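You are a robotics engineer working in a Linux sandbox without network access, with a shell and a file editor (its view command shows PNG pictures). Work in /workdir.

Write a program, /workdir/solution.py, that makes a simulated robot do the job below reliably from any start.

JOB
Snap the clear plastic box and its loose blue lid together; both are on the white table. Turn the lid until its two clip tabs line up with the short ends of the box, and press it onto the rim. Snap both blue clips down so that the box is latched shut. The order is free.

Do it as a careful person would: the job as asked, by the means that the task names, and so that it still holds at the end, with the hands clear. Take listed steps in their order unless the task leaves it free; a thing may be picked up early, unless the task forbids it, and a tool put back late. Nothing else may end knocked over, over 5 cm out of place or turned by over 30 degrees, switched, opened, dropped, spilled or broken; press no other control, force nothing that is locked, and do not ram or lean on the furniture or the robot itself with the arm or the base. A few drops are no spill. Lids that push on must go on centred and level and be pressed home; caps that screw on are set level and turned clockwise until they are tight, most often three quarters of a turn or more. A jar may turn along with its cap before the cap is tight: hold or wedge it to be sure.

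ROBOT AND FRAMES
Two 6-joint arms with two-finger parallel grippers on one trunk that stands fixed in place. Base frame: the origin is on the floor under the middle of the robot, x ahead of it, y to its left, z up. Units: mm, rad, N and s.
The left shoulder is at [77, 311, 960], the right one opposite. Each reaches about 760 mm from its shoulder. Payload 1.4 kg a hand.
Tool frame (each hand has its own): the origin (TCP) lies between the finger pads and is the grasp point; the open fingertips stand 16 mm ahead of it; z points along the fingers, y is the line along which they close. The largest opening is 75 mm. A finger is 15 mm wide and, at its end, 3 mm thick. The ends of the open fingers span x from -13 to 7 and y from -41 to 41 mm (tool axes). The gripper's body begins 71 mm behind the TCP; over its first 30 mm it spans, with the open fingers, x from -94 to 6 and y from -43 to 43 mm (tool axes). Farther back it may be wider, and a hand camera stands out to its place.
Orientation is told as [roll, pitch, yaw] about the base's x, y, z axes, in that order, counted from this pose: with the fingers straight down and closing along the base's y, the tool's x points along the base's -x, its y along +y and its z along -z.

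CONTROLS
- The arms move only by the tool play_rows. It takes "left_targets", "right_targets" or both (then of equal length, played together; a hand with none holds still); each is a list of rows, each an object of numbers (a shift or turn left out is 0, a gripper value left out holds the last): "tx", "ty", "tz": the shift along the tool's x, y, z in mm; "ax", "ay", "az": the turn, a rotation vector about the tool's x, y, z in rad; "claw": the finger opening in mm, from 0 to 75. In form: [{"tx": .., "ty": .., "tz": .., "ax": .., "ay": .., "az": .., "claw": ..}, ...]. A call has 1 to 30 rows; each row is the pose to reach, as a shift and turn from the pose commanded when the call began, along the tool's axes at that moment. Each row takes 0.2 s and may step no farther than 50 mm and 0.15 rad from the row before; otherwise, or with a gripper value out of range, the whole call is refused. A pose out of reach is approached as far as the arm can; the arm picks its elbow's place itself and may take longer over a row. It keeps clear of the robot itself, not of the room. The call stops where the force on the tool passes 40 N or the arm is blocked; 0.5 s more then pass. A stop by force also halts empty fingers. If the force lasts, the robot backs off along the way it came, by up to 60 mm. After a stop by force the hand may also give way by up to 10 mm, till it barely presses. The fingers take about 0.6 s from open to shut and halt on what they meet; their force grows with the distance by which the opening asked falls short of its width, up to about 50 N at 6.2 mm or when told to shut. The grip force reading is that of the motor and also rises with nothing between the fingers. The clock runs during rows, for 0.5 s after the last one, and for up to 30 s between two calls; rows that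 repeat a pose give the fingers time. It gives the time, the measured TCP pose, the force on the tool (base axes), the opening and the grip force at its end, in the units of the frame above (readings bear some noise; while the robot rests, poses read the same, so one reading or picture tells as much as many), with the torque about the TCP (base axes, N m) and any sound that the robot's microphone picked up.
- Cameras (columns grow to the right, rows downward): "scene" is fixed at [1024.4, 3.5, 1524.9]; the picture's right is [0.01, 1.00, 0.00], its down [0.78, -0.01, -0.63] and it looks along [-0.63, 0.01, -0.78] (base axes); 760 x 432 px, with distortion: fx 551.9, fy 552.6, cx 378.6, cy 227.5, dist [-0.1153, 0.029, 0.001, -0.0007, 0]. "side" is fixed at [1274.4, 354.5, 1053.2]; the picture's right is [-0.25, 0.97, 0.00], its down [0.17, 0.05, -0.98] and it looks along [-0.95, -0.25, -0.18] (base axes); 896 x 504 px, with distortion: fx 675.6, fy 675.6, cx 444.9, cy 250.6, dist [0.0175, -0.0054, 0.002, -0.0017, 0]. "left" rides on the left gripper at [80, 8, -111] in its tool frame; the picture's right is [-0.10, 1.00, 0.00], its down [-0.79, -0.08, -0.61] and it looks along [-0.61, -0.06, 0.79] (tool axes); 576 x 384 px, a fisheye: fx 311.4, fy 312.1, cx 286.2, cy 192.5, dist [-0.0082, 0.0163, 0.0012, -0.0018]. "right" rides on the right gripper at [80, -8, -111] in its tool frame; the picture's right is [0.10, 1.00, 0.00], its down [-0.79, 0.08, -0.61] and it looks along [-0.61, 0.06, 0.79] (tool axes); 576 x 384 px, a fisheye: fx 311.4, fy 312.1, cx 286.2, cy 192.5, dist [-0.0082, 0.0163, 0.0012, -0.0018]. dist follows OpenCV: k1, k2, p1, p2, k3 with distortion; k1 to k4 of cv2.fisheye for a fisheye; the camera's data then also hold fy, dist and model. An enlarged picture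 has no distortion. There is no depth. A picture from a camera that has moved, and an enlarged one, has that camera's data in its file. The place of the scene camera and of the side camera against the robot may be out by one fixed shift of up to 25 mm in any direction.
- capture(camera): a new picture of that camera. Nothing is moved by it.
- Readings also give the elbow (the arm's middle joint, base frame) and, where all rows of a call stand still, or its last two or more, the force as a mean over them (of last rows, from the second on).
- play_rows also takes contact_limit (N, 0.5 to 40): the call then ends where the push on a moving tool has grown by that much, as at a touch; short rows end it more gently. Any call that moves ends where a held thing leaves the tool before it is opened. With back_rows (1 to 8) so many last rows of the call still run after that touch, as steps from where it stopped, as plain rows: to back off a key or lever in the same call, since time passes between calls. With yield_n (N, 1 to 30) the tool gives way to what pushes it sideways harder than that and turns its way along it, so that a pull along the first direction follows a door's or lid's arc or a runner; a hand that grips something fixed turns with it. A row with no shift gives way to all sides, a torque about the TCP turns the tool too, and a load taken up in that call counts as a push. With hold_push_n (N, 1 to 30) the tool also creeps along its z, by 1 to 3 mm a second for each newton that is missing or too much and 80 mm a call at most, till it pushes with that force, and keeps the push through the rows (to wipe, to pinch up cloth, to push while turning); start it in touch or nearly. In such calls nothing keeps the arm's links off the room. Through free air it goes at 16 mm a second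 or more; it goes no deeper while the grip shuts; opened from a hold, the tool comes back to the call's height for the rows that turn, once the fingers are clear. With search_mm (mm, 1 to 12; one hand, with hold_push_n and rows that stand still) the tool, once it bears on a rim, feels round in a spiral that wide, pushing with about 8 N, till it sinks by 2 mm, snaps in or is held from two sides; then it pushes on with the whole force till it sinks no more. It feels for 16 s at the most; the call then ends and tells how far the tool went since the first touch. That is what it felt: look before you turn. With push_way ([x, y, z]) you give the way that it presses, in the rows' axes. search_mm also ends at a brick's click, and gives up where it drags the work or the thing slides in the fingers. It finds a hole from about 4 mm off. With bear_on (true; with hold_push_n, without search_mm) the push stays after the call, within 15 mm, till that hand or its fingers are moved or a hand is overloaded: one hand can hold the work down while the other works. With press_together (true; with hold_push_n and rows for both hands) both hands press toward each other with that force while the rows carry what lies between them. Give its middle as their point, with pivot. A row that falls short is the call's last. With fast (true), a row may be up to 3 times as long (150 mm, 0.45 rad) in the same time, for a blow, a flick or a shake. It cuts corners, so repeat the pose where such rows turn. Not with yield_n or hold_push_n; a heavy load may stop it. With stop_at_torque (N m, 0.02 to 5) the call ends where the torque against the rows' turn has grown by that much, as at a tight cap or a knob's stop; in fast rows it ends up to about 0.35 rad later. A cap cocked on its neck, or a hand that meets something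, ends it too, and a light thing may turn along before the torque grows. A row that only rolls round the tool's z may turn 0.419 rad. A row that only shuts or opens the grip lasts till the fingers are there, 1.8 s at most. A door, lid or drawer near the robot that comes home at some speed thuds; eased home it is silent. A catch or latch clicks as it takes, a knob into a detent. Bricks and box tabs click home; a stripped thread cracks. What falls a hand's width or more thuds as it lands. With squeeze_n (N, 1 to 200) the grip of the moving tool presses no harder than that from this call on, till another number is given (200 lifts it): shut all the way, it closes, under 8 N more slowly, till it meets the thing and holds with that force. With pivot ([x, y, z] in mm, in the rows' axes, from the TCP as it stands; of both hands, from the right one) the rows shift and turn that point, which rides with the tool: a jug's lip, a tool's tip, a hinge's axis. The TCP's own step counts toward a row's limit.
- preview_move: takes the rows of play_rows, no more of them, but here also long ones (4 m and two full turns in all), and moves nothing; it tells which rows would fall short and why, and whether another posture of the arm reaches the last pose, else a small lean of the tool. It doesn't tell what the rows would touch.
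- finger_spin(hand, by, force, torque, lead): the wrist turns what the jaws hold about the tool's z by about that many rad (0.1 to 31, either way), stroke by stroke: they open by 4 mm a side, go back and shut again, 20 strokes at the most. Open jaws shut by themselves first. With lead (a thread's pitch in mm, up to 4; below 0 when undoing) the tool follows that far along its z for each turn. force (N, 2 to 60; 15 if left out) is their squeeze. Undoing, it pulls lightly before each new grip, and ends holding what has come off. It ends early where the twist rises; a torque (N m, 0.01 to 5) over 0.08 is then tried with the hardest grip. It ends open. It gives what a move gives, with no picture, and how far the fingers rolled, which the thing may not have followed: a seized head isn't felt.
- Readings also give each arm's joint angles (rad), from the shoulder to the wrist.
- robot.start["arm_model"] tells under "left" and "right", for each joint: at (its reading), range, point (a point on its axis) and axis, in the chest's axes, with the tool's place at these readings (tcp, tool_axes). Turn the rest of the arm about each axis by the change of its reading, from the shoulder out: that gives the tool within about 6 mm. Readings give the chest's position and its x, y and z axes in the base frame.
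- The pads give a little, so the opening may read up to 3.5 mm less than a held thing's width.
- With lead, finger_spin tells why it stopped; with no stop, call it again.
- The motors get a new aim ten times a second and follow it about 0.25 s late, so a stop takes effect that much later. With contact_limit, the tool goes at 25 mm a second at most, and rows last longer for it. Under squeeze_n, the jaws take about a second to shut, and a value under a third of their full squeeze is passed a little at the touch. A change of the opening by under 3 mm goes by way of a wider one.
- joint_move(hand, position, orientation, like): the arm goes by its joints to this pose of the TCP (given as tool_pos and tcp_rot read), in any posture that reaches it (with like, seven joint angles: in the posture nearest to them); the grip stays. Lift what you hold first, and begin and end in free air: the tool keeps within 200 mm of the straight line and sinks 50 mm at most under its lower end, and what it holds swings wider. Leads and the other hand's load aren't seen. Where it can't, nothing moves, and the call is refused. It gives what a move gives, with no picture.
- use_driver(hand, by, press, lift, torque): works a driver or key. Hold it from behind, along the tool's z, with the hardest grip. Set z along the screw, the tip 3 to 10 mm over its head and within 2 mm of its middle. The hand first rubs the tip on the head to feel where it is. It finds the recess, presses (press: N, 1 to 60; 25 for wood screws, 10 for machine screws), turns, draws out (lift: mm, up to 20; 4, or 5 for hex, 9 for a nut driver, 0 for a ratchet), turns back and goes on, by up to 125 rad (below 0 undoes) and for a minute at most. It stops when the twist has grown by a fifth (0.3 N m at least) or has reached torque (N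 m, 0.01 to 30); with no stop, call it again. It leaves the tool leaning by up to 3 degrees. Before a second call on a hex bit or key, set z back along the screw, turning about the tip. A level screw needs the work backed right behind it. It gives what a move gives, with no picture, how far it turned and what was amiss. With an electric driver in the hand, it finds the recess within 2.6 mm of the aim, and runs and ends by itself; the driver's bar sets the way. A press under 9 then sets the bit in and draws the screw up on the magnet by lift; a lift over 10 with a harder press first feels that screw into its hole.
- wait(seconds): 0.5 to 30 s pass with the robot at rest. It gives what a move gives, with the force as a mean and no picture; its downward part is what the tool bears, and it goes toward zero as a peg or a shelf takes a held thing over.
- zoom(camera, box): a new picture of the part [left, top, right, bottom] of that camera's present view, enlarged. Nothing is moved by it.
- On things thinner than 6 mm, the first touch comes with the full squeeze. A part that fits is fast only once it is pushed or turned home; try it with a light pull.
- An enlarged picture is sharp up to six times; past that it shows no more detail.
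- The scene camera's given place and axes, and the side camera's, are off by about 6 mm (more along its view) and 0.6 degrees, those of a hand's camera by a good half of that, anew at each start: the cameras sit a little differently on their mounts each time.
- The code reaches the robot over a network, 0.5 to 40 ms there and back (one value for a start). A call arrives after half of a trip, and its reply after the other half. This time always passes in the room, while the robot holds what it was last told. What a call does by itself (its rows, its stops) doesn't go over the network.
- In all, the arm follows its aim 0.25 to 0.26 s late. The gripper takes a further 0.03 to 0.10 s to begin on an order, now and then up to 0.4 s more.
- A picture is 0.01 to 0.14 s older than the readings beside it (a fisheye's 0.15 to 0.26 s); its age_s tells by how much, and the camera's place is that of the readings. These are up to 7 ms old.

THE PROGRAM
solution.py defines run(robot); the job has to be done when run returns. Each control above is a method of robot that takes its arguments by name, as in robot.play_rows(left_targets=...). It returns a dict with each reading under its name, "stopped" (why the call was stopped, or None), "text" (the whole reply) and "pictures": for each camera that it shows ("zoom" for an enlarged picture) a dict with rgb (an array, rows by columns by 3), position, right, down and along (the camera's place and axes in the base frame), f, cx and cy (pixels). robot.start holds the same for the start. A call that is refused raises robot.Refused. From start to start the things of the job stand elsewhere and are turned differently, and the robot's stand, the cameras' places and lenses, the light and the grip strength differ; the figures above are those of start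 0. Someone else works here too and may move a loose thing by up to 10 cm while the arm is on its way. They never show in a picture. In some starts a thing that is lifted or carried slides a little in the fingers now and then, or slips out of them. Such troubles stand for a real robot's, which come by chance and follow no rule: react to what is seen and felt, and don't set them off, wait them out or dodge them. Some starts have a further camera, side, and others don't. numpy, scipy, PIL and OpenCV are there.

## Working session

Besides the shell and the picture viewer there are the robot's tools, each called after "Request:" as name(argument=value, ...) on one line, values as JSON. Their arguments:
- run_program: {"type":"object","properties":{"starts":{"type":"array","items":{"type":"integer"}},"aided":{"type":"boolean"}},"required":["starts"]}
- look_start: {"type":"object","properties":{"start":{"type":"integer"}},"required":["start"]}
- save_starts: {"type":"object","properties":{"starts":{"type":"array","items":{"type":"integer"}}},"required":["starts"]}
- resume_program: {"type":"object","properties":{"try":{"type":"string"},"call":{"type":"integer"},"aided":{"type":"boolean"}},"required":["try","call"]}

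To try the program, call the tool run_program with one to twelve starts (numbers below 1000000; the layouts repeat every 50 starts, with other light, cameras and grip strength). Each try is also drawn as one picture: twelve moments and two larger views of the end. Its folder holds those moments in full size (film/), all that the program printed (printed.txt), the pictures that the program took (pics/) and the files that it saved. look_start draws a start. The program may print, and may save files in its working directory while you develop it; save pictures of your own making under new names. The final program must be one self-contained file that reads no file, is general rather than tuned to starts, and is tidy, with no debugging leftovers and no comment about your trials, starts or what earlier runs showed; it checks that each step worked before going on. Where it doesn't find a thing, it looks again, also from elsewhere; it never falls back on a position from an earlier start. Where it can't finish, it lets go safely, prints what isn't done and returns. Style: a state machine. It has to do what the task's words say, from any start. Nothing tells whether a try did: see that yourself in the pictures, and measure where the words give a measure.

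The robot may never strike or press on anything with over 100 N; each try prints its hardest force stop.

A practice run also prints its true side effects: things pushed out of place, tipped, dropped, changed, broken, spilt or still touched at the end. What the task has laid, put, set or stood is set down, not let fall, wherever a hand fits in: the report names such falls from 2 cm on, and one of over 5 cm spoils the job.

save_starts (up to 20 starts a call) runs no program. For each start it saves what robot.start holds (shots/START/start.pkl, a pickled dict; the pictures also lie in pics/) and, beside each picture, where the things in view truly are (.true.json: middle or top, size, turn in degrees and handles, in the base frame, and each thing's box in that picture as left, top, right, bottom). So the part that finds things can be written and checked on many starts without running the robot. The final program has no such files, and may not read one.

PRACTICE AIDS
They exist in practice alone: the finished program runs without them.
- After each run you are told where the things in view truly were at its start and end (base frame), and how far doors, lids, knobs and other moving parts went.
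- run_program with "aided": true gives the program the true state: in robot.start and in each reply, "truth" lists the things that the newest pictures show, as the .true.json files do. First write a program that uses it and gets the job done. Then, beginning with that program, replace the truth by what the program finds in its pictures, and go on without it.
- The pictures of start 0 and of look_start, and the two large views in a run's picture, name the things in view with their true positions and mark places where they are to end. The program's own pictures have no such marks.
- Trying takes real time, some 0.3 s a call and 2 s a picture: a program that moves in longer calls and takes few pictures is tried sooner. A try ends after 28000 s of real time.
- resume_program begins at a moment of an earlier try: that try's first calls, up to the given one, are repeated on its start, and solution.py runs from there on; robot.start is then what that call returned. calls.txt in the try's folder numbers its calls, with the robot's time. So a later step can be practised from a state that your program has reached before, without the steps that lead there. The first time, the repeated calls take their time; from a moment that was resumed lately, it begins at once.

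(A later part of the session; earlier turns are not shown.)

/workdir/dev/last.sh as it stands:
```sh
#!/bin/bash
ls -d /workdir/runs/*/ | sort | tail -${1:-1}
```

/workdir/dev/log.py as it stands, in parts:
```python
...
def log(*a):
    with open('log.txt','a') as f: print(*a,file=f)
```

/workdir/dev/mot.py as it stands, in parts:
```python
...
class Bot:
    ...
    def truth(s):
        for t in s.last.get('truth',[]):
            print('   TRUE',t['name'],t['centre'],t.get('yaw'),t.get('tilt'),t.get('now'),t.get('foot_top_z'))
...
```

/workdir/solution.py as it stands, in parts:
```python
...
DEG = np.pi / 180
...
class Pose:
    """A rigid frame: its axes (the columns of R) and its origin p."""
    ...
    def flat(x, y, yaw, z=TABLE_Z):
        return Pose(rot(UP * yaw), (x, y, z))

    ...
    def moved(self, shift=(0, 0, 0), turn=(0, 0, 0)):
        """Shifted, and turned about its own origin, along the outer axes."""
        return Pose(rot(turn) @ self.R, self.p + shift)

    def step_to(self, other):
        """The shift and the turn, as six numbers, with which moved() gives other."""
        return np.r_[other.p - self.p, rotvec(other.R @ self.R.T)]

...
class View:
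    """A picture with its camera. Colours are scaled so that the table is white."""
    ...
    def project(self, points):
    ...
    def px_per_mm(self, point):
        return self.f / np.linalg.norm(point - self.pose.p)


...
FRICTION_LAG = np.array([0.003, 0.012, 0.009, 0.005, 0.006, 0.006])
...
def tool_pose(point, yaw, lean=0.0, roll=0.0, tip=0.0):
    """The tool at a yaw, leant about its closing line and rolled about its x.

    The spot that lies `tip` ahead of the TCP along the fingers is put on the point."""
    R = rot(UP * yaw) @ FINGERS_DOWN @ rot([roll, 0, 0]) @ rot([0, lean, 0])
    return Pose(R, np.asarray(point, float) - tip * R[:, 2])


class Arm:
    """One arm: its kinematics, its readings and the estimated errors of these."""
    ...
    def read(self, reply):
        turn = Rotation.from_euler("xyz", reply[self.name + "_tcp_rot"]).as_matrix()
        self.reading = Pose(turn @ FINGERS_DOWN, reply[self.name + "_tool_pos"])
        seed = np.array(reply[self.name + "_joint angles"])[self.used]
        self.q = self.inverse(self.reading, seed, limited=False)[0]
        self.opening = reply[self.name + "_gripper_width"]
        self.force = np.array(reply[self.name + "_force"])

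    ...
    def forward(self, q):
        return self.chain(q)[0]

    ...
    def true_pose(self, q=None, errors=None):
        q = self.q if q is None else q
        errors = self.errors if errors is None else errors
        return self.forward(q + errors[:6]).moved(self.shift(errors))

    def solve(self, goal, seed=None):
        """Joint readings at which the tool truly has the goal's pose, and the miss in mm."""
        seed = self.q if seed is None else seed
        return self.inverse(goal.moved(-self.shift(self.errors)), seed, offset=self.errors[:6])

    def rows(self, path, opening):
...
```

```bash
cd /workdir; grep -v '^left\|^chest' $(dev/last.sh)/log.txt
```

```text
time: 1.3
right_tool_pos: [429.9, -2.2, 840.6]
right_tcp_rot: [-0.002, -0.169, 1.569]
right_force: [-1.4, -0.2, 0.6]
right_wrist_torque: [-0.08, 0.05, -0.07]
right_gripper_width: 75.1
right_gripper_force: 0.0
right_joint angles: [0.703, 0.899, 0.0, 1.066, 1.065, 1.443, -0.859]
right_elbow: [232.1, -154.5, 1124.7]
joint_move [-0.1 -2.2  0.6] [-0.3 -0.1 -0.1]
ff [ 0.2 -0.5  1.4] [ 0.1 -0.1 -0.3] | [ 0.9  0.4 -0.6] [-0.2  0.   0.2] | [-1.1 -0.5 -3.8] [-0.2  0.3 -0.1] | [ 0.9 -0.7  0.6] [ 0.1 -0.1 -0. ]
ff [-1.1 -1.6 -3.4] [-0.4  0.   0. ] | [-2.1 -0.9 -1.7] [-0.   0.5 -0.1] | [-1.  -0.  -1.4] [-0.1  0.2  0. ] | [2.6 1.9 3.3] [ 0.5 -0.5 -0.1]
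ff [0.1 1.5 2. ] [ 0.2 -0.   0. ] | [0.6 0.5 1.7] [ 0.2 -0.2 -0.1] | [-0.8 -0.5 -1.4] [-0.1  0.2 -0. ] | [-0.5  0.1  0.5] [-0.1 -0.   0. ]
ff [-1.2 -2.7 -3.8] [-0.4  0.7 -0.2] | [-0.5  0.9  0.1] [ 0.  -0.2  0.1] | [-1.  -1.3 -0.7] [-0.1  0.2 -0.2] | [ 0.2 -0.9  1.1] [-0.1  0.2 -0.1]
ff [-1.4 -0.7 -5.8] [-0.5  0.5  0.3] | [ 0.2 -1.2  0.4] [ 0.  0. -0.] | [-0.9 -0.7 -0.7] [-0.4  0.  -0.2] | [ 0.3 -0.8 -0.8] [-0.1 -0.1  0. ]
```

```bash
cd /workdir && ls && cat src/a_geometry.py && cat src/b_vision.py
```

```text
dev
pics
runs
shots
solution.py
src
start0
import cv2
import numpy as np
from scipy.ndimage import gaussian_filter1d, maximum_filter1d
from scipy.spatial.transform import Rotation

TABLE_Z = 750.0
UP = np.array([0.0, 0.0, 1.0])
DEG = np.pi / 180


# ---------------------------------------------------------------- geometry

def rot(vector):
    return cv2.Rodrigues(np.array(vector, float))[0]


def rotvec(matrix):
    return Rotation.from_matrix(matrix).as_rotvec()


def wrap(angle, period=2 * np.pi):
    return (angle + period / 2) % period - period / 2


class Pose:
    """A rigid frame: its axes (the columns of R) and its origin p."""

    def __init__(self, R=None, p=(0, 0, 0)):
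        self.R = np.eye(3) if R is None else np.array(R, float)
        self.p = np.array(p, float)

    @staticmethod
    def flat(x, y, yaw, z=TABLE_Z):
        return Pose(rot(UP * yaw), (x, y, z))

    def __matmul__(self, other):
        if isinstance(other, Pose):
            return Pose(self.R @ other.R, self.R @ other.p + self.p)
        return np.asarray(other, float) @ self.R.T + self.p

    def inv(self):
        return Pose(self.R.T, -self.R.T @ self.p)

    def moved(self, shift=(0, 0, 0), turn=(0, 0, 0)):
        """Shifted, and turned about its own origin, along the outer axes."""
        return Pose(rot(turn) @ self.R, self.p + shift)

    def step_to(self, other):
        """The shift and the turn, as six numbers, with which moved() gives other."""
        return np.r_[other.p - self.p, rotvec(other.R @ self.R.T)]

    def half_turned(self):
        return Pose(self.R * [-1, -1, 1], self.p)

    @property
    def yaw(self):
        return np.arctan2(self.R[1, 0], self.R[0, 0])

    @property
    def tilt(self):
        return np.arccos(np.clip(self.R[2, 2], -1, 1))


# ---------------------------------------------------------------- shapes
# Both things have x along their length, z up and the origin under their middle.

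def ring(half_x, half_y, radius, z):
    """The corners of a rounded rectangle, counter-clockwise."""
    angle = (np.linspace(0, 90, 6) + 90 * np.arange(4)[:, None]) * DEG
    sign = np.array([[1, 1], [-1, 1], [-1, -1], [1, -1]])
    x = sign[:, :1] * (half_x - radius) + radius * np.cos(angle)
    y = sign[:, 1:] * (half_y - radius) + radius * np.sin(angle)
    return np.c_[x.ravel(), y.ravel(), np.full(x.size, z)]


class Shape:
    """Convex parts that make up an outline, and two rings for the coarse search."""

    def __init__(self, parts, upper, lower, blue):
        self.parts, self.upper, self.lower, self.blue = parts, upper, lower, blue
        self.points = np.vstack(parts)


HINGE_X, HINGE_Z = 79.8, 17.0
CLIP_OPEN = 98.6 * DEG
CLIP_HALF_WIDTH = 22.0
CLIP_PLATES = (((0, 8.7), (-1, 0.8)), ((6.5, 8.7), (-22.2, 0.8)),
               ((0, 13.8), (-25.3, -22.2)), ((0, 2.5), (-22.2, -15.7)))


def clip_point(end, angle, out, up, y=0.0):
    """A point of the clip at that end (+1 or -1), given from its hinge as when shut."""
    c, s = np.cos(angle), np.sin(angle)
    return np.array([end * (HINGE_X + out * c - up * s), y, HINGE_Z + out * s + up * c])


def clip_parts(end, angle):
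    return [np.array([clip_point(end, angle, out, up, y) for out in outs for up in ups
                      for y in (-CLIP_HALF_WIDTH, CLIP_HALF_WIDTH)])
            for outs, ups in CLIP_PLATES]


def lid_shape(angles=(CLIP_OPEN, CLIP_OPEN)):
    upper, lower = ring(84.75, 48.7, 29.35, 14.8), ring(84.85, 48.8, 29.45, 0)
    body = np.vstack([lower, upper, ring(83.1, 47.05, 27.7, 16.5), ring(80.8, 44.7, 25.4, 16.95)])
    clips = clip_parts(1, angles[0]) + clip_parts(-1, angles[1])
    return Shape([body] + clips, upper, lower, blue=True)


def box_shape():
    upper, lower = ring(81.35, 45.25, 25.95, 59.15), ring(70.35, 34.4, 21.2, 0)
    flange = np.vstack([ring(81.35, 45.25, 25.95, 54.95), upper, ring(78.5, 42.4, 23.1, 61.25)])
    walls = np.vstack([ring(77.1, 41.3, 23.2, 54.95), ring(72.5, 36.45, 21.85, 3.25), lower])
    return Shape([flange, walls], upper, lower, blue=False)


LID, BOX = lid_shape(), box_shape()


# ---------------------------------------------------------------- pictures

def sample(image, pixels):
    pixels = pixels.astype(np.float32)
    return cv2.remap(image, pixels[..., 0], pixels[..., 1], cv2.INTER_LINEAR,
                     borderMode=cv2.BORDER_REPLICATE)


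class View:
    """A picture with its camera. Colours are scaled so that the table is white."""

    def __init__(self, picture):
        self.data = picture
        self.f = picture["f"]
        self.height, self.width = picture["rgb"].shape[:2]
        axes = np.array([picture["right"], picture["down"], picture["along"]], float).T
        self.pose = Pose(Rotation.from_matrix(axes).as_matrix(), picture["position"])
        rgb = picture["rgb"].astype(np.float32) + 4
        some = rgb[::4, ::4].reshape(-1, 3)
        light = some[some[:, 0] >= np.percentile(some[:, 0], 75)]
        self.rgb = rgb / np.median(light, axis=0)

    def project(self, points):
        local = (points - self.pose.p) @ self.pose.R
        x, y, z = local[..., 0], local[..., 1], local[..., 2]
        model, k = self.data.get("model"), self.data.get("dist")
        if model == "fisheye":
            r = np.hypot(x, y) + 1e-9
            t = np.arctan2(r, z)
            t2 = np.minimum(t * t, 2.5)
            scale = t * (1 + t2 * (k[0] + t2 * (k[1] + t2 * (k[2] + t2 * k[3])))) / r
            x, y = x * scale, y * scale
        else:
            x, y = x / np.maximum(z, 1), y / np.maximum(z, 1)
            if model is not None:
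                r2 = np.minimum(x * x + y * y, 2)
                scale = 1 + r2 * (k[0] + r2 * (k[1] + r2 * k[4]))
                x, y = (x * scale + 2 * k[2] * x * y + k[3] * (r2 + 2 * x * x),
                        y * scale + 2 * k[3] * x * y + k[2] * (r2 + 2 * y * y))
        return np.stack([self.data["cx"] + self.f * x,
                         self.data["cy"] + self.data.get("fy", self.f) * y], -1)

    def shows(self, pixels, margin=3):
        return ((pixels > margin) & (pixels < np.array([self.width, self.height]) - 1 - margin)).all(-1)

    def px_per_mm(self, point):
        return self.f / np.linalg.norm(point - self.pose.p)


def blueness(rgb):
    return np.log(rgb[..., 2] / rgb[..., 0])


# ---------------------------------------------------------------- outline fit

def outline(shape, pose, view):
    """Points of the shape that lie on its outline, with their outward normals in the picture."""
    pixels = view.project(pose @ shape.points)
    rays = (pose @ shape.points - view.pose.p) @ rot_towards(pose.p - view.pose.p)
    flat = 1000 * rays[:, :2] / np.maximum(rays[:, 2:], 1)
    spacing = max(3.0, 1.5 * view.px_per_mm(pose.p))
    hulls, first = [], 0
    for part in shape.parts:
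        own = flat[first:first + len(part)].astype(np.float32)
        hulls.append(first + cv2.convexHull(own, returnPoints=False)[:, 0])
        first += len(part)
    a, b = np.concatenate(hulls), np.concatenate([np.roll(h, -1) for h in hulls])
    owner = np.repeat(np.arange(len(hulls)), [len(h) for h in hulls])
    count = np.minimum(np.linalg.norm(pixels[a] - pixels[b], axis=1) / spacing + 0.5, 200).astype(int)
    share = np.concatenate([(np.arange(n) + 0.5) / max(n, 1) for n in count])[:, None]
    a, b, owner = (np.repeat(v, count) for v in (a, b, owner))
    along = shape.points[b] - shape.points[a]
    points = shape.points[a] + share * along
    rays = (pose @ points - view.pose.p) @ rot_towards(pose.p - view.pose.p)
    clearance = 700 / np.linalg.norm(pose.p - view.pose.p)
    beside = 1000 * rays[:, :2] / np.maximum(rays[:, 2:], 1) + clearance * outward(flat[b] - flat[a])
    at = view.project(pose @ points)
    keep = view.shows(at)
    for index, hull in enumerate(hulls):
        sides = outward(flat[np.roll(hull, -1)] - flat[hull])
        covered = (beside @ sides.T - (flat[hull] * sides).sum(1)).max(1) < 0
        keep &= ~covered | (owner == index)
    normals = outward(view.project(pose @ (points + 0.01 * along)) - at)
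    return points[keep], normals[keep]


def rot_towards(direction):
    z = direction / np.linalg.norm(direction)
    x = np.cross([0.6, 0.0, 0.8], z)
    x /= np.linalg.norm(x)
    return np.c_[x, np.cross(z, x), z]


def outward(along):
    return along[:, ::-1] * [1, -1] / (np.linalg.norm(along, axis=1, keepdims=True) + 1e-12)


def edge_offsets(view, blue, pixels, normals, reach, px_per_mm):
    """How far along each normal the thing's edge lies (px), and where one was found."""
    beyond = 0 if blue else int(16 * px_per_mm)
    offsets = np.arange(-int(2 * reach) - 7, int(2 * reach) + 8 + beyond) / 2
    line = pixels[:, None] + offsets[None, :, None] * normals[:, None]
    sideways = (normals[:, ::-1] * [-1, 1])[:, None]
    profile = np.mean([sample(view.rgb, line + s * sideways) for s in (-2, -1, 0, 1, 2)], axis=0)
    inner, outer = np.roll(profile, 5, axis=1), np.roll(profile, -5, axis=1)
    rise = 2 * gaussian_filter1d(profile[..., 0], 1.6, axis=1, order=1)
    if blue:
        plausible = (blueness(inner) > 0.33) & (blueness(inner) - blueness(outer) > 0.25)
        strength = np.minimum(rise / 0.05, 1) * (plausible & (outer[..., 0] > 0.3))
    else:
        strength = np.clip(rise / profile[..., 0] / 0.02, 0, 1)
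        strength *= (inner[..., 0] > 0.62 * outer[..., 0]) & (outer[..., 0] > 0.4)
        ahead = maximum_filter1d(strength, beyond + 1, axis=1, origin=-((beyond + 1) // 2))
        strength = strength * (1 - 0.5 * np.roll(ahead, -6, axis=1))
    peak = (rise >= np.roll(rise, 1, axis=1)) & (rise > np.roll(rise, -1, axis=1))
    score = strength * peak * np.exp(-0.5 * (offsets / reach) ** 2) * (np.abs(offsets) <= reach)
    best, rows = np.clip(score.argmax(1), 1, len(offsets) - 2), np.arange(len(pixels))
    before, top, after = rise[rows, best - 1], rise[rows, best], rise[rows, best + 1]
    fine = np.clip(0.25 * (before - after) / np.minimum(before - 2 * top + after, -1e-9), -0.5, 0.5)
    return offsets[best] + fine, score[rows, best] > 0.15


class Sighting:
    """A fitted pose, its covariance (shift, turn) and the share of the outline that agrees."""

    def __init__(self, pose, covariance, support, view):
        self.pose, self.covariance, self.support, self.view = pose, covariance, support, view


def fit(shape, view, guess, shift_sigma, turn_sigma, reach_mm=(7, 5, 4, 3, 2, 1.5, 1, 1)):
    """Pulls the shape's outline onto the picture's edges."""
    pose = guess
    prior = np.diag(1 / np.r_[np.full(3, shift_sigma), turn_sigma * np.ones(3)] ** 2)
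    nudges = np.diag([0.1] * 3 + [0.001] * 3)
    for reach in reach_mm:
        points, normals = outline(shape, pose, view)
        if len(points) < 20:
            return Sighting(guess, np.linalg.inv(prior), 0.0, view)
        scale = view.px_per_mm(pose.p)
        reach = max(2.0, reach * scale)
        pixels = view.project(pose @ points)
        offsets, found = edge_offsets(view, shape.blue, pixels, normals, reach, scale)
        slope = np.array([((view.project(pose.moved(n[:3], n[3:]) @ points) - pixels) * normals).sum(1)
                          / n.sum() for n in nudges]).T
        step, pull = np.zeros(6), prior @ pose.step_to(guess)
        for width in reach * np.array([1, 0.7, 0.5, 0.35, 0.25, 0.25]):
            weight = found / (1 + ((offsets - slope @ step) / width) ** 2) ** 2 / (2 * width) ** 2
            information = slope.T @ (weight[:, None] * slope) + prior
            step = np.linalg.solve(information, slope.T @ (weight * offsets) + pull)
        pose = pose.moved(step[:3], step[3:])
    agrees = found & (np.abs(offsets - slope @ step) < max(0.8, 0.4 * scale))
    return Sighting(pose, np.linalg.inv(information), agrees.sum() / outline_count(shape, pose, view), view)


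def outline_count(shape, pose, view):
    """The number of outline points that the thing would have if it were wholly in the picture."""
    hull = cv2.convexHull(view.project(pose @ shape.points).astype(np.float32))
    return max(60.0, cv2.arcLength(hull, True) / max(3.0, 1.5 * view.px_per_mm(pose.p)))


# ---------------------------------------------------------------- coarse search

CELL = 2.5
DIRECTIONS = 24


def edge_maps(view, blue, xs, ys, z):
    """For each direction, how much each cell of a level plane looks like an edge facing that way."""
    grid = np.stack(np.broadcast_arrays(xs[:, None], ys[None, :], z), -1)
    pixels = view.project(grid)
    blur = max(0.5, 0.8 * view.px_per_mm(grid.mean((0, 1))))
    rgb = sample(cv2.GaussianBlur(view.rgb, (0, 0), blur), pixels)
    if blue:
        level, full = -np.clip(blueness(rgb), 0.25, 0.6), 0.06
    else:
        level, full = np.log(rgb[..., 0]) - 0.5 * np.log(rgb[..., 2]), 0.008
    gx, gy = np.gradient(level)
    size = np.hypot(gx, gy) + 1e-9
    weight = np.minimum(size / full, 1) * view.shows(pixels)
    if not blue:
        weight *= (size < 12 * full) * (cv2.erode(rgb[..., 0], np.ones((3, 3))) > 0.35)
    angles = np.arange(DIRECTIONS) * 2 * np.pi / DIRECTIONS
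    to_camera = view.pose.p - grid
    maps, facing = [], []
    for c, s in zip(np.cos(angles), np.sin(angles)):
        agreement = np.maximum((gx * c + gy * s) / size, 0) ** 6
        maps.append(cv2.dilate((weight * agreement).astype(np.float32), np.ones((3, 3))))
        facing.append(to_camera[..., 0] * c + to_camera[..., 1] * s > (0 if blue else 0.17) * to_camera[..., 2])
    return np.array(maps), np.array(facing)


def ring_samples(points):
    """Points spread along a ring, the direction in which each faces, and the length it stands for."""
    a, b = points[:, :2], np.roll(points[:, :2], -1, axis=0)
    count = np.tile([1, 1, 1, 1, 1, 7, 1, 1, 1, 1, 1, 3], 2)
    share = np.concatenate([(np.arange(n) + 0.5) / n for n in count])[:, None]
    length = np.repeat(np.linalg.norm(b - a, axis=1) / count, count)
    a, b = np.repeat(a, count, axis=0), np.repeat(b, count, axis=0)
    normal = outward(b - a)
    return a + share * (b - a), np.arctan2(normal[:, 1], normal[:, 0]), length / length.sum()


def search(shape, view, area, yaws, z, count):
    """The level poses within the area (x0, x1, y0, y1) whose outlines match best."""
    pad = int(100 / CELL)
    xs = np.arange(area[0] - pad * CELL, area[1] + (pad + 1) * CELL, CELL)
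    ys = np.arange(area[2] - pad * CELL, area[3] + (pad + 1) * CELL, CELL)
    nx, ny = len(xs) - 2 * pad, len(ys) - 2 * pad
    scores = np.zeros((len(yaws), nx, ny), np.float32)
    for points, near_side in ((shape.upper, False), (shape.lower, True)):
        maps, facing = edge_maps(view, shape.blue, xs, ys, z + points[0, 2])
        maps *= facing == near_side
        spots, faces, lengths = ring_samples(points)
        for score, yaw in zip(scores, yaws):
            cells = np.round(spots @ rot(UP * yaw)[:2, :2].T / CELL).astype(int) + pad
            bins = np.round((faces + yaw) / (2 * np.pi) * DIRECTIONS).astype(int) % DIRECTIONS
            for (i, j), k, length in zip(cells, bins, lengths):
                score += np.float32(length) * maps[k, i:i + nx, j:j + ny]
    best = []
    for _ in range(count):
        k, i, j = np.unravel_index(scores.argmax(), scores.shape)
        best.append((scores[k, i, j], Pose.flat(xs[pad + i], ys[pad + j], yaws[k], z)))
        scores[max(k - 1, 0):k + 2, max(i - 2, 0):i + 3, max(j - 2, 0):j + 3] = 0
    return best


def find(shape, view, area, yaws, heights=(TABLE_Z,), tilt_sigma=1 * DEG, count=4):
    """Searches the area and fits the best candidates; gives the best sighting."""
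    candidates = sorted((c for z in heights for c in search(shape, view, area, yaws, z, count)),
                        key=lambda c: -c[0])[:count]
    turn_sigma = np.array([tilt_sigma, tilt_sigma, 10 * DEG])
    return max((fit(shape, view, pose, 20, turn_sigma) for _, pose in candidates), key=lambda s: s.support)
```

```bash
cd /workdir && cat src/c_arms.py && cat dev/mk.sh dev/log.py dev/lib.py dev/last.sh dev/mont.py && ls runs && nproc && free -g
```

```text
# ---------------------------------------------------------------- arms

FINGERS_DOWN = np.diag([-1.0, 1.0, -1.0])
FRICTION_LAG = np.array([0.003, 0.012, 0.009, 0.005, 0.006, 0.006])
JOINT_MARGIN = np.array([0.05, 0.05, 0.35, 0.05, 0.05, 0.05])
ROWS_PER_CALL = 30


def tool_pose(point, yaw, lean=0.0, roll=0.0, tip=0.0):
    """The tool at a yaw, leant about its closing line and rolled about its x.

    The spot that lies `tip` ahead of the TCP along the fingers is put on the point."""
    R = rot(UP * yaw) @ FINGERS_DOWN @ rot([roll, 0, 0]) @ rot([0, lean, 0])
    return Pose(R, np.asarray(point, float) - tip * R[:, 2])


class Arm:
    """One arm: its kinematics, its readings and the estimated errors of these."""

    def __init__(self, name, start):
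        self.name = name
        model = start["arm_model"][name]
        chest = Pose(np.array(start["chest axes"]).T, start["chest position"])
        self.used = [i for i, axis in enumerate(model["axis"]) if any(axis)]
        self.at = np.array(model["at"])[self.used]
        self.limits = np.array(model["range"])[self.used].T + np.array([JOINT_MARGIN, -JOINT_MARGIN])
        self.points = chest @ np.array(model["point"])[self.used]
        self.axes = np.array(model["axis"])[self.used] @ chest.R.T
        self.axes /= np.linalg.norm(self.axes, axis=1, keepdims=True)
        tool = chest @ Pose(np.array(model["tool_axes"]).T, model["tcp"])
        self.tool = Pose(Rotation.from_matrix(tool.R).as_matrix(), tool.p)
        self.ahead = self.at * [0, 1, 1, 1, 1, 0]
        self.errors = np.zeros(15)
        self.read(start)
        self.command = self.q.copy()

    def read(self, reply):
        turn = Rotation.from_euler("xyz", reply[self.name + "_tcp_rot"]).as_matrix()
        self.reading = Pose(turn @ FINGERS_DOWN, reply[self.name + "_tool_pos"])
        seed = np.array(reply[self.name + "_joint angles"])[self.used]
        self.q = self.inverse(self.reading, seed, limited=False)[0]
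        self.opening = reply[self.name + "_gripper_width"]
        self.force = np.array(reply[self.name + "_force"])

    def chain(self, q):
        R, p, axes, points = np.eye(3), np.zeros(3), [], []
        for axis, point, angle in zip(self.axes, self.points, q - self.at):
            axes.append(R @ axis)
            points.append(R @ point + p)
            R = R @ rot(axis * angle)
            p = points[-1] - R @ point
        return Pose(R, p) @ self.tool, np.array(axes), np.array(points)

    def forward(self, q):
        return self.chain(q)[0]

    def inverse(self, goal, q, limited=True, offset=0.0):
        """Joint readings that bring the tool nearest to the goal, and the miss in mm."""
        weights = np.array([1, 1, 1, 200, 200, 200])
        for _ in range(25):
            pose, axes, points = self.chain(q + offset)
            error = pose.step_to(goal) * weights
            if np.linalg.norm(error) < 0.03:
                break
            jacobian = np.vstack([np.cross(axes, pose.p - points).T, 200 * axes.T])
            step = jacobian.T @ np.linalg.solve(jacobian @ jacobian.T + 16 * np.eye(6), error)
            q = q + step * min(1, 0.5 / np.abs(step).max())
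            if limited:
                q = np.clip(q, *self.limits)
        return q, np.linalg.norm(error)

    def shift(self, errors):
        """The error of the tool's place that doesn't depend on the posture."""
        return errors[6:9] + self.forward(self.ahead).p - self.forward(self.ahead + errors[:6]).p

    def true_pose(self, q=None, errors=None):
        q = self.q if q is None else q
        errors = self.errors if errors is None else errors
        return self.forward(q + errors[:6]).moved(self.shift(errors))

    def solve(self, goal, seed=None):
        """Joint readings at which the tool truly has the goal's pose, and the miss in mm."""
        seed = self.q if seed is None else seed
        return self.inverse(goal.moved(-self.shift(self.errors)), seed, offset=self.errors[:6])

    def rows(self, path, opening):
        origin = self.forward(self.command).inv()
        rows = []
        for q in path:
            step = origin @ self.forward(q)
            row = dict(zip(("tx", "ty", "tz", "ax", "ay", "az"), map(float, np.r_[step.p, rotvec(step.R)])))
            rows.append(row if opening is None else {**row, "claw": float(opening)})
        return rows


#!/bin/bash
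# usage: mk.sh [glob letters]  (stdin: run())
cat /workdir/src/[${1:-abc}]_*.py /workdir/dev/log.py - > /workdir/solution.py
import pickle
np.set_printoptions(precision=1,suppress=True,linewidth=170)
def log(*a):
    with open('log.txt','a') as f: print(*a,file=f)
import glob,pickle,json,time,sys
exec(''.join(open(f).read() for f in sorted(glob.glob('/workdir/src/[ab]_*.py'))))
np.set_printoptions(precision=2,suppress=True,linewidth=170)
def draw(shape,s,im=None):
    v=s.view
    if im is None: im=(255*(v.data['rgb'][:,:,::-1]/255.)**0.8).astype('uint8').copy()
    P,n=outline(shape,s.pose,v)
    if len(P)==0: return im
    px=v.project(s.pose@P); sc=v.px_per_mm(s.pose.p)
    o,f=edge_offsets(v,shape.blue,px,n,max(2,sc),sc)
    for q,ok in zip(px,f&(np.abs(o)<max(0.8,0.4*sc))): cv2.circle(im,(int(round(q[0])),int(round(q[1]))),0 if v.width<600 else 1,(0,255,0) if ok else (0,0,255),-1)
    return im
def loadpic(f):
    d=json.load(open(f[:-4]+'.json')); d['rgb']=cv2.imread(f)[:,:,::-1].copy(); return d
def start(i):
    s=pickle.load(open(f'/workdir/shots/{i}/start.pkl','rb'))
    T={t['name']:t for c in s['pictures'] for t in json.load(open(f'/workdir/shots/{i}/pics/000_{c}.true.json'))['things']}
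    return s,{n:Pose.flat(*T[k]['centre'][:2],T[k]['yaw']*DEG) for n,k in(('lid','lid'),('box','lidded box'))}
#!/bin/bash
ls -d /workdir/runs/*/ | sort | tail -${1:-1}
import sys,cv2,numpy as np,glob
# usage: mont.py cols width files...
cols=int(sys.argv[1]); W=int(sys.argv[2]); fs=sys.argv[3:]
ims=[]
for f in fs:
    im=cv2.imread(f); H=int(W*0.667)
    k=min(W/im.shape[1],H/im.shape[0]); im=cv2.resize(im,None,fx=k,fy=k,interpolation=cv2.INTER_AREA if k<1 else cv2.INTER_CUBIC)
    im=(255*(im/255.)**0.65).astype('uint8')
    o=np.zeros((H,W,3),'uint8'); o[:im.shape[0],:im.shape[1]]=im[:H,:W]
    cv2.putText(o,f.split('/')[-1],(5,15),0,0.5,(0,0,255),1); ims.append(o)
while len(ims)%cols: ims.append(ims[0]*0)
cv2.imwrite('/tmp/a.png',np.vstack([np.hstack(ims[i:i+cols]) for i in range(0,len(ims),cols)]))
003_start0
004_start3
005_start3
006_start3
007_start3
008_start0
008_start1
008_start10
008_start3
008_start4
008_start6
009_start11
009_start3
010_start3
2
               total        used        free      shared  buff/cache   available
Mem:               3           0           3           0           0           3
Swap:              0           0           0
```

```bash
cd /workdir && cat solution.py | sed -n '/^import pickle/,$p'; cat dev/mot.py; ls runs/010_start3 runs/007_start3; cat runs/010_start3/log.txt | head -60
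```

```text
import pickle
np.set_printoptions(precision=1,suppress=True,linewidth=170)
def log(*a):
    with open('log.txt','a') as f: print(*a,file=f)
def run(robot):
    a=Arm('right',robot.start)
    def play(path):
        r=robot.play_rows(right_targets=a.rows(path,None)); a.command=np.array(path[-1]); a.read(r); return r
    goal=tool_pose([430,0,840],90*DEG,-10*DEG)
    q,m=a.solve(goal)
    r=robot.joint_move(hand='right',position=goal.p.tolist(),orientation=Rotation.from_matrix(goal.R@FINGERS_DOWN).as_euler('xyz').tolist())
    a.read(r); a.command=q; log(r['text'])
    rng=np.random.default_rng(0)
    def err(g): 
        e=g.step_to(a.reading); return f'{e[:3]} {e[3:]/DEG}'
    log('joint_move',err(goal))
    for method in('ff','dither','ff_over','pulse'):
        for k in range(5):
            g=goal.moved(rng.uniform(-4,4,3),rng.uniform(-1,1,3)*DEG); q,_=a.solve(g); out=[]
            if method=='ff':
                for it in range(4):
                    e=q-a.q
                    if it==0: c=q+FRICTION_LAG*np.sign(e)*0.8
                    else:
                        lag=a.command-a.q
                        c=np.where(np.abs(e)<FRICTION_LAG*0.12,q+0.5*lag,np.where(lag*e>0,a.command+e,q+0.7*FRICTION_LAG*np.sign(e)))
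                    play([c,c]); out.append(err(g))
            elif method=='dither':
                bias=np.zeros(6)
                for it in range(3):
                    play([q+bias+FRICTION_LAG*amp*(-1)**j for j,amp in enumerate(np.linspace(3.0,0.8,14))]+[q+bias]); out.append(err(g)); bias+=0.7*(q-a.q)
            elif method=='ff_over':
                bias=np.zeros(6)
                for it in range(3):
                    play([q+bias+FRICTION_LAG*amp*(-1)**j for j,amp in enumerate(np.linspace(1.9,0.7,10)) for _ in range(2)]+[q+bias]); out.append(err(g)); bias+=0.7*(q-a.q)
            else:
                for it in range(4):
                    e=q-a.q; s=np.sign(e)*(np.abs(e)>FRICTION_LAG*0.12)
                    play([q+s*FRICTION_LAG*(1.3+0.2*it)+e,q,q]); out.append(err(g))
            log(method,' | '.join(out))
np.set_printoptions(precision=2,suppress=True,linewidth=160)
def toolR(yaw,lean_y=0.,lean_x=0.):
    """degrees; lean about the tool's y then x"""
    return Rz(np.radians(yaw))@R0@rv([0,np.radians(lean_y),0])@rv([np.radians(lean_x),0,0])
class Bot:
    def __init__(s,robot):
        s.r=robot; s.last=robot.start; s.R={}; s.p={}; s.cR={}; s.cp={}; s.q={}
        s.read(robot.start)
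        for a in('left','right'): s.cR[a]=s.R[a].copy(); s.cp[a]=s.p[a].copy()
    def read(s,r):
        s.last=r
        for a in('left','right'):
            if a+'_tool_pos' in r:
                s.p[a]=np.array(r[a+'_tool_pos']); s.R[a]=rpy2R(r[a+'_tcp_rot']); s.q[a]=r[a+'_joint angles']
    def show(s,tag,arms):
        r=s.last
        for a in arms:
            print(tag,a,'t',r['time'],'p',s.p[a],'err',s.p[a]-s.cp[a],np.degrees(logr(s.R[a]@s.cR[a].T)),'F',r[a+'_force'],'w',r[a+'_gripper_width'],r[a+'_gripper_force'],'stop',r['stopped'])
        ex=[l for l in r['text'].split('\n') if not l.startswith(('left_','right_','time','chest'))]
        ex=[l for l in ex if 'joints allow' not in l]
        if ex: print('   TEXT',ex)
    def truth(s):
        for t in s.last.get('truth',[]):
            print('   TRUE',t['name'],t['centre'],t.get('yaw'),t.get('tilt'),t.get('now'),t.get('foot_top_z'))
    def move(s,tag='',step=30,astep=0.12,hold=0,n=None,**kw):
        goals={a:kw.pop(a) for a in('left','right') if a in kw}
        rel={}
        N=1
        for a,g in goals.items():
            R=s.cR[a] if g.get('R') is None else g['R']
            p=np.array(g['p'],float) if 'p' in g else s.cp[a]+np.array(g.get('d',[0,0,0]),float)
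            rel[a]=(s.cR[a].T@(p-s.cp[a]),logr(s.cR[a].T@R),R,p)
            N=max(N,int(np.ceil(np.linalg.norm(rel[a][0])/step)),int(np.ceil(np.linalg.norm(rel[a][1])/astep)))
        N=n or min(N,30-hold)
        for a,g in goals.items():
            t,w,R,p=rel[a]; rows=[]
            for k in list(range(1,N+1))+[N]*hold:
                row=dict(zip(('tx','ty','tz','ax','ay','az'),map(float,np.r_[t,w]*k/N)))
                if 'claw' in g: row['claw']=g['claw']
                rows.append(row)
            kw[a+'_targets']=rows; s.cR[a]=R; s.cp[a]=p
        s.read(s.r.play_rows(**kw)); s.show(tag,goals)
        return s.last
    def zoom(s,cam,P,size):
        c=s.r.start['pictures'][cam] if cam in('scene','side') and not hasattr(s,'cams') else s.cams[cam]
        u,v=project(c,P)[0]; w=c['f']*size/np.linalg.norm(np.array(P)-c['position'])/2
        h=w*c['rgb'].shape[0]/c['rgb'].shape[1]
        return s.r.zoom(camera=cam,box=[int(u-w),int(v-h),int(u+w),int(v+h)])
runs/007_start3:
calls.txt
film
film.png
pics
printed.txt
solution.py

runs/010_start3:
calls.txt
film
film.png
log.txt
pics
printed.txt
solution.py
time: 1.3
left_tool_pos: [263.3, 465.3, 965.8]
left_tcp_rot: [0.005, -0.005, 0.002]
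left_force: [-1.0, -0.2, -0.9]
left_wrist_torque: [0.0, 0.01, 0.02]
left_gripper_width: 74.7
left_gripper_force: 0.0
left_joint angles: [-0.588, 0.091, 0.0, 1.785, 1.258, 1.573, -0.586]
left_elbow: [97.1, 325.8, 1225.3]
right_tool_pos: [429.9, -2.2, 840.6]
right_tcp_rot: [-0.002, -0.169, 1.569]
right_force: [-1.4, -0.2, 0.6]
right_wrist_torque: [-0.08, 0.05, -0.07]
right_gripper_width: 75.1
right_gripper_force: 0.0
right_joint angles: [0.703, 0.899, 0.0, 1.066, 1.065, 1.443, -0.859]
right_elbow: [232.1, -154.5, 1124.7]
chest position: [-0.1, -0.1, 960.2]
chest axes: [[1.0, 0.0001, 0.0], [-0.0001, 1.0, 0.0], [0.0, 0.0, 1.0]]
joint_move [-0.1 -2.2  0.6] [-0.3 -0.1 -0.1]
ff [ 0.2 -0.5  1.4] [ 0.1 -0.1 -0.3] | [ 0.9  0.4 -0.6] [-0.2  0.   0.2] | [-1.1 -0.5 -3.8] [-0.2  0.3 -0.1] | [ 0.9 -0.7  0.6] [ 0.1 -0.1 -0. ]
ff [-1.1 -1.6 -3.4] [-0.4  0.   0. ] | [-2.1 -0.9 -1.7] [-0.   0.5 -0.1] | [-1.  -0.  -1.4] [-0.1  0.2  0. ] | [2.6 1.9 3.3] [ 0.5 -0.5 -0.1]
ff [0.1 1.5 2. ] [ 0.2 -0.   0. ] | [0.6 0.5 1.7] [ 0.2 -0.2 -0.1] | [-0.8 -0.5 -1.4] [-0.1  0.2 -0. ] | [-0.5  0.1  0.5] [-0.1 -0.   0. ]
ff [-1.2 -2.7 -3.8] [-0.4  0.7 -0.2] | [-0.5  0.9  0.1] [ 0.  -0.2  0.1] | [-1.  -1.3 -0.7] [-0.1  0.2 -0.2] | [ 0.2 -0.9  1.1] [-0.1  0.2 -0.1]
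ff [-1.4 -0.7 -5.8] [-0.5  0.5  0.3] | [ 0.2 -1.2  0.4] [ 0.  0. -0.] | [-0.9 -0.7 -0.7] [-0.4  0.  -0.2] | [ 0.3 -0.8 -0.8] [-0.1 -0.1  0. ]
```

View /workdir/start0/pics/000_scene.png

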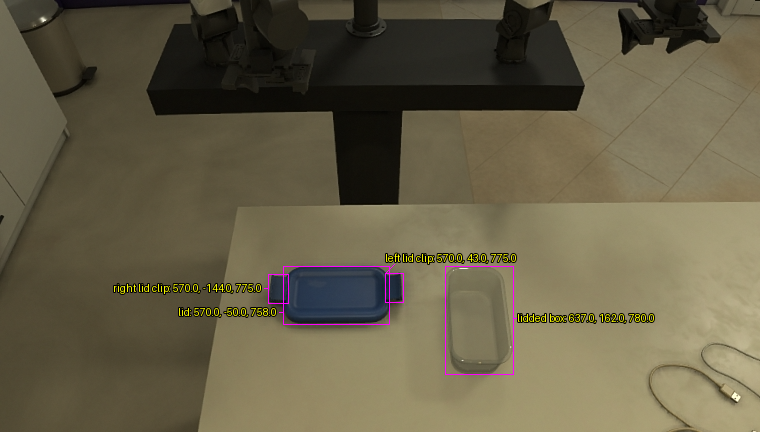

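```bash
cd /workdir && cat > dev/exp.py <<'EOF'
class Hands:
    def __init__(self, robot):
        self.robot = robot
        self.left, self.right = Arm("left", robot.start), Arm("right", robot.start)
        self.arms = (self.left, self.right)
        self.reply = robot.start
    def take(self, reply):
        self.reply = reply
        for arm in self.arms: arm.read(reply)
        ex=[l for l in reply['text'].split('\n') if not l.startswith(('left_','right_','time','chest'))]
        if ex: log('   TEXT',ex, {k:v for k,v in reply.items() if not k.startswith(('left_','right_','time','chest','text','truth','pictures'))})
        return reply
    def play(self, paths, opening=None, **options):
        count=max(len(p) for p in paths.values())
        paths={a:list(p)+[p[-1]]*(count-len(p)) for a,p in paths.items()}
        for first in range(0,count,30):
            part={a:p[first:first+30] for a,p in paths.items()}
            op=lambda a: opening.get(a) if isinstance(opening,dict) else opening
            self.take(self.robot.play_rows(**{a.name+'_targets':a.rows(p,op(a)) for a,p in part.items()},**options))
            for a,p in part.items(): a.command=a.q.copy() if self.reply['stopped'] else np.array(p[-1])
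            if self.reply['stopped']: return False
        return True
    def line(self, arm, goal, step=30, turn=0.11, count=None):
        start=arm.true_pose(arm.command); d=start.step_to(goal)
        count=count or int(max(np.linalg.norm(d[:3])/step,np.linalg.norm(d[3:])/turn))+1
        path=[arm.command]
        for k in range(1,count+1):
            q,m=arm.solve(start.moved(d[:3]*k/count,d[3:]*k/count),path[-1]); path.append(q)
        if m>1: log('MISS',arm.name,m)
        return path[1:]
    def go(self, arm, goal, opening=None, step=30, hold=0, **options):
        p=self.line(arm,goal,step)
        return self.play({arm:p+[p[-1]]*hold},opening,**options)
    def grip(self, arm, opening, **options):
        return self.play({arm:[arm.command]*2},opening,**options)
    def settle(self, arm, goal, tol=(0.8,1.5), tries=5):
        q,_=arm.solve(goal)
        for it in range(tries):
            d=goal.step_to(arm.true_pose())
            if np.linalg.norm(d[:2])<tol[0] and abs(d[2])<tol[1]: break
            e=q-arm.q; lag=arm.command-arm.q
            c=np.where(np.abs(e)<FRICTION_LAG*0.12,q+0.5*lag,np.where(lag*e>0,arm.command+e,q+0.7*FRICTION_LAG*np.sign(e)))
            self.play({arm:[c,c]})
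        log('settled',it,goal.step_to(arm.true_pose())[:3])
    def show(self,tag,*arms):
        r=self.reply
        for a in arms:
            log(tag,a.name,'t',r['time'],'p',a.reading.p,'lag',a.forward(a.command).p-a.reading.p,'F',a.force,'w',a.opening,r[a.name+'_gripper_force'],'stop',r['stopped'])
    def zoom(self,cam,P,size):
        v=View(self.robot.start['pictures'][cam]) if cam in self.robot.start.get('pictures',{}) and cam in('scene','side') else View(self.robot.capture(camera=cam)['pictures'][cam])
        if not hasattr(self,'cams'): self.cams={}
        u,w=v.project(np.array(P,float)); hw=v.px_per_mm(np.array(P))*size/2; hh=hw*v.height/v.width
        u=np.clip(u,hw,v.width-hw); w=np.clip(w,hh,v.height-hh)
        r=self.robot.zoom(camera=cam,box=[int(u-hw),int(w-hh),int(u+hw),int(w+hh)])
        self.truth={t['name']:t for t in r.get('truth',[])}
        for t in self.truth.values(): log('   TRUE',t['name'],t['centre'],{k:t[k] for k in t if k in('yaw','tilt','now','foot_top_z')})
        return View(r['pictures']['zoom'])
EOF
cat > dev/mk.sh <<'EOF'
#!/bin/bash
# usage: mk.sh [glob letters]  (stdin: run())
cat /workdir/src/[${1:-abc}]_*.py /workdir/dev/log.py $([ -z "$1" ] && echo /workdir/dev/exp.py) - > /workdir/solution.py
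EOF
python3 - <<'EOF'
import json
print(open('/workdir/shots/2/pics/000_scene.true.json').read())
EOF
dev/mk.sh <<'EOF'
def run(robot):
    h=Hands(robot); R=h.right
    lid=Pose.flat(570,-50,90*DEG); box=Pose.flat(457,96,88*DEG)
    g=tool_pose([570-42,-50,830],90*DEG,-8*DEG)
    h.go(R,g.moved([0,0,30]),34); h.go(R,g); h.settle(R,g); h.show('above',R)
    h.zoom('scene',[540,-50,780],250); h.zoom('side',[540,-50,780],250)
    robot.capture(camera='right')
EOF
```

```text
{"time_s": 0.0, "things": [{"name": "lidded box", "centre": [457.0, 96.0, 780.0], "size": [162.0, 90.0, 61.0], "yaw": -92.0, "tilt": 0, "foot_top_z": [750.0, 811.0], "box": [293, 264, 407, 337]}, {"name": "right lid clip", "centre": [570.0, -144.0, 775.0], "handles": [[570.0, -151.0, 782.0]], "moves": "turns", "axis": [-1.0, 0.0, 0.0], "pivot": [570.0, -130.0, 768.0], "now": 98.6, "shut_open": [0.0, 100.0], "box": [157, 318, 189, 350]}, {"name": "left lid clip", "centre": [570.0, 43.0, 775.0], "handles": [[570.0, 51.0, 782.0]], "moves": "turns", "axis": [1.0, 0.0, 0.0], "pivot": [570.0, 30.0, 768.0], "now": 98.6, "shut_open": [0.0, 100.0], "box": [279, 337, 308, 367]}, {"name": "lid", "centre": [570.0, -50.0, 758.0], "size": [170.0, 98.0, 17.0], "yaw": -90.0, "tilt": 0, "foot_top_z": [750.0, 767.0], "box": [170, 320, 295, 387]}]}
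```

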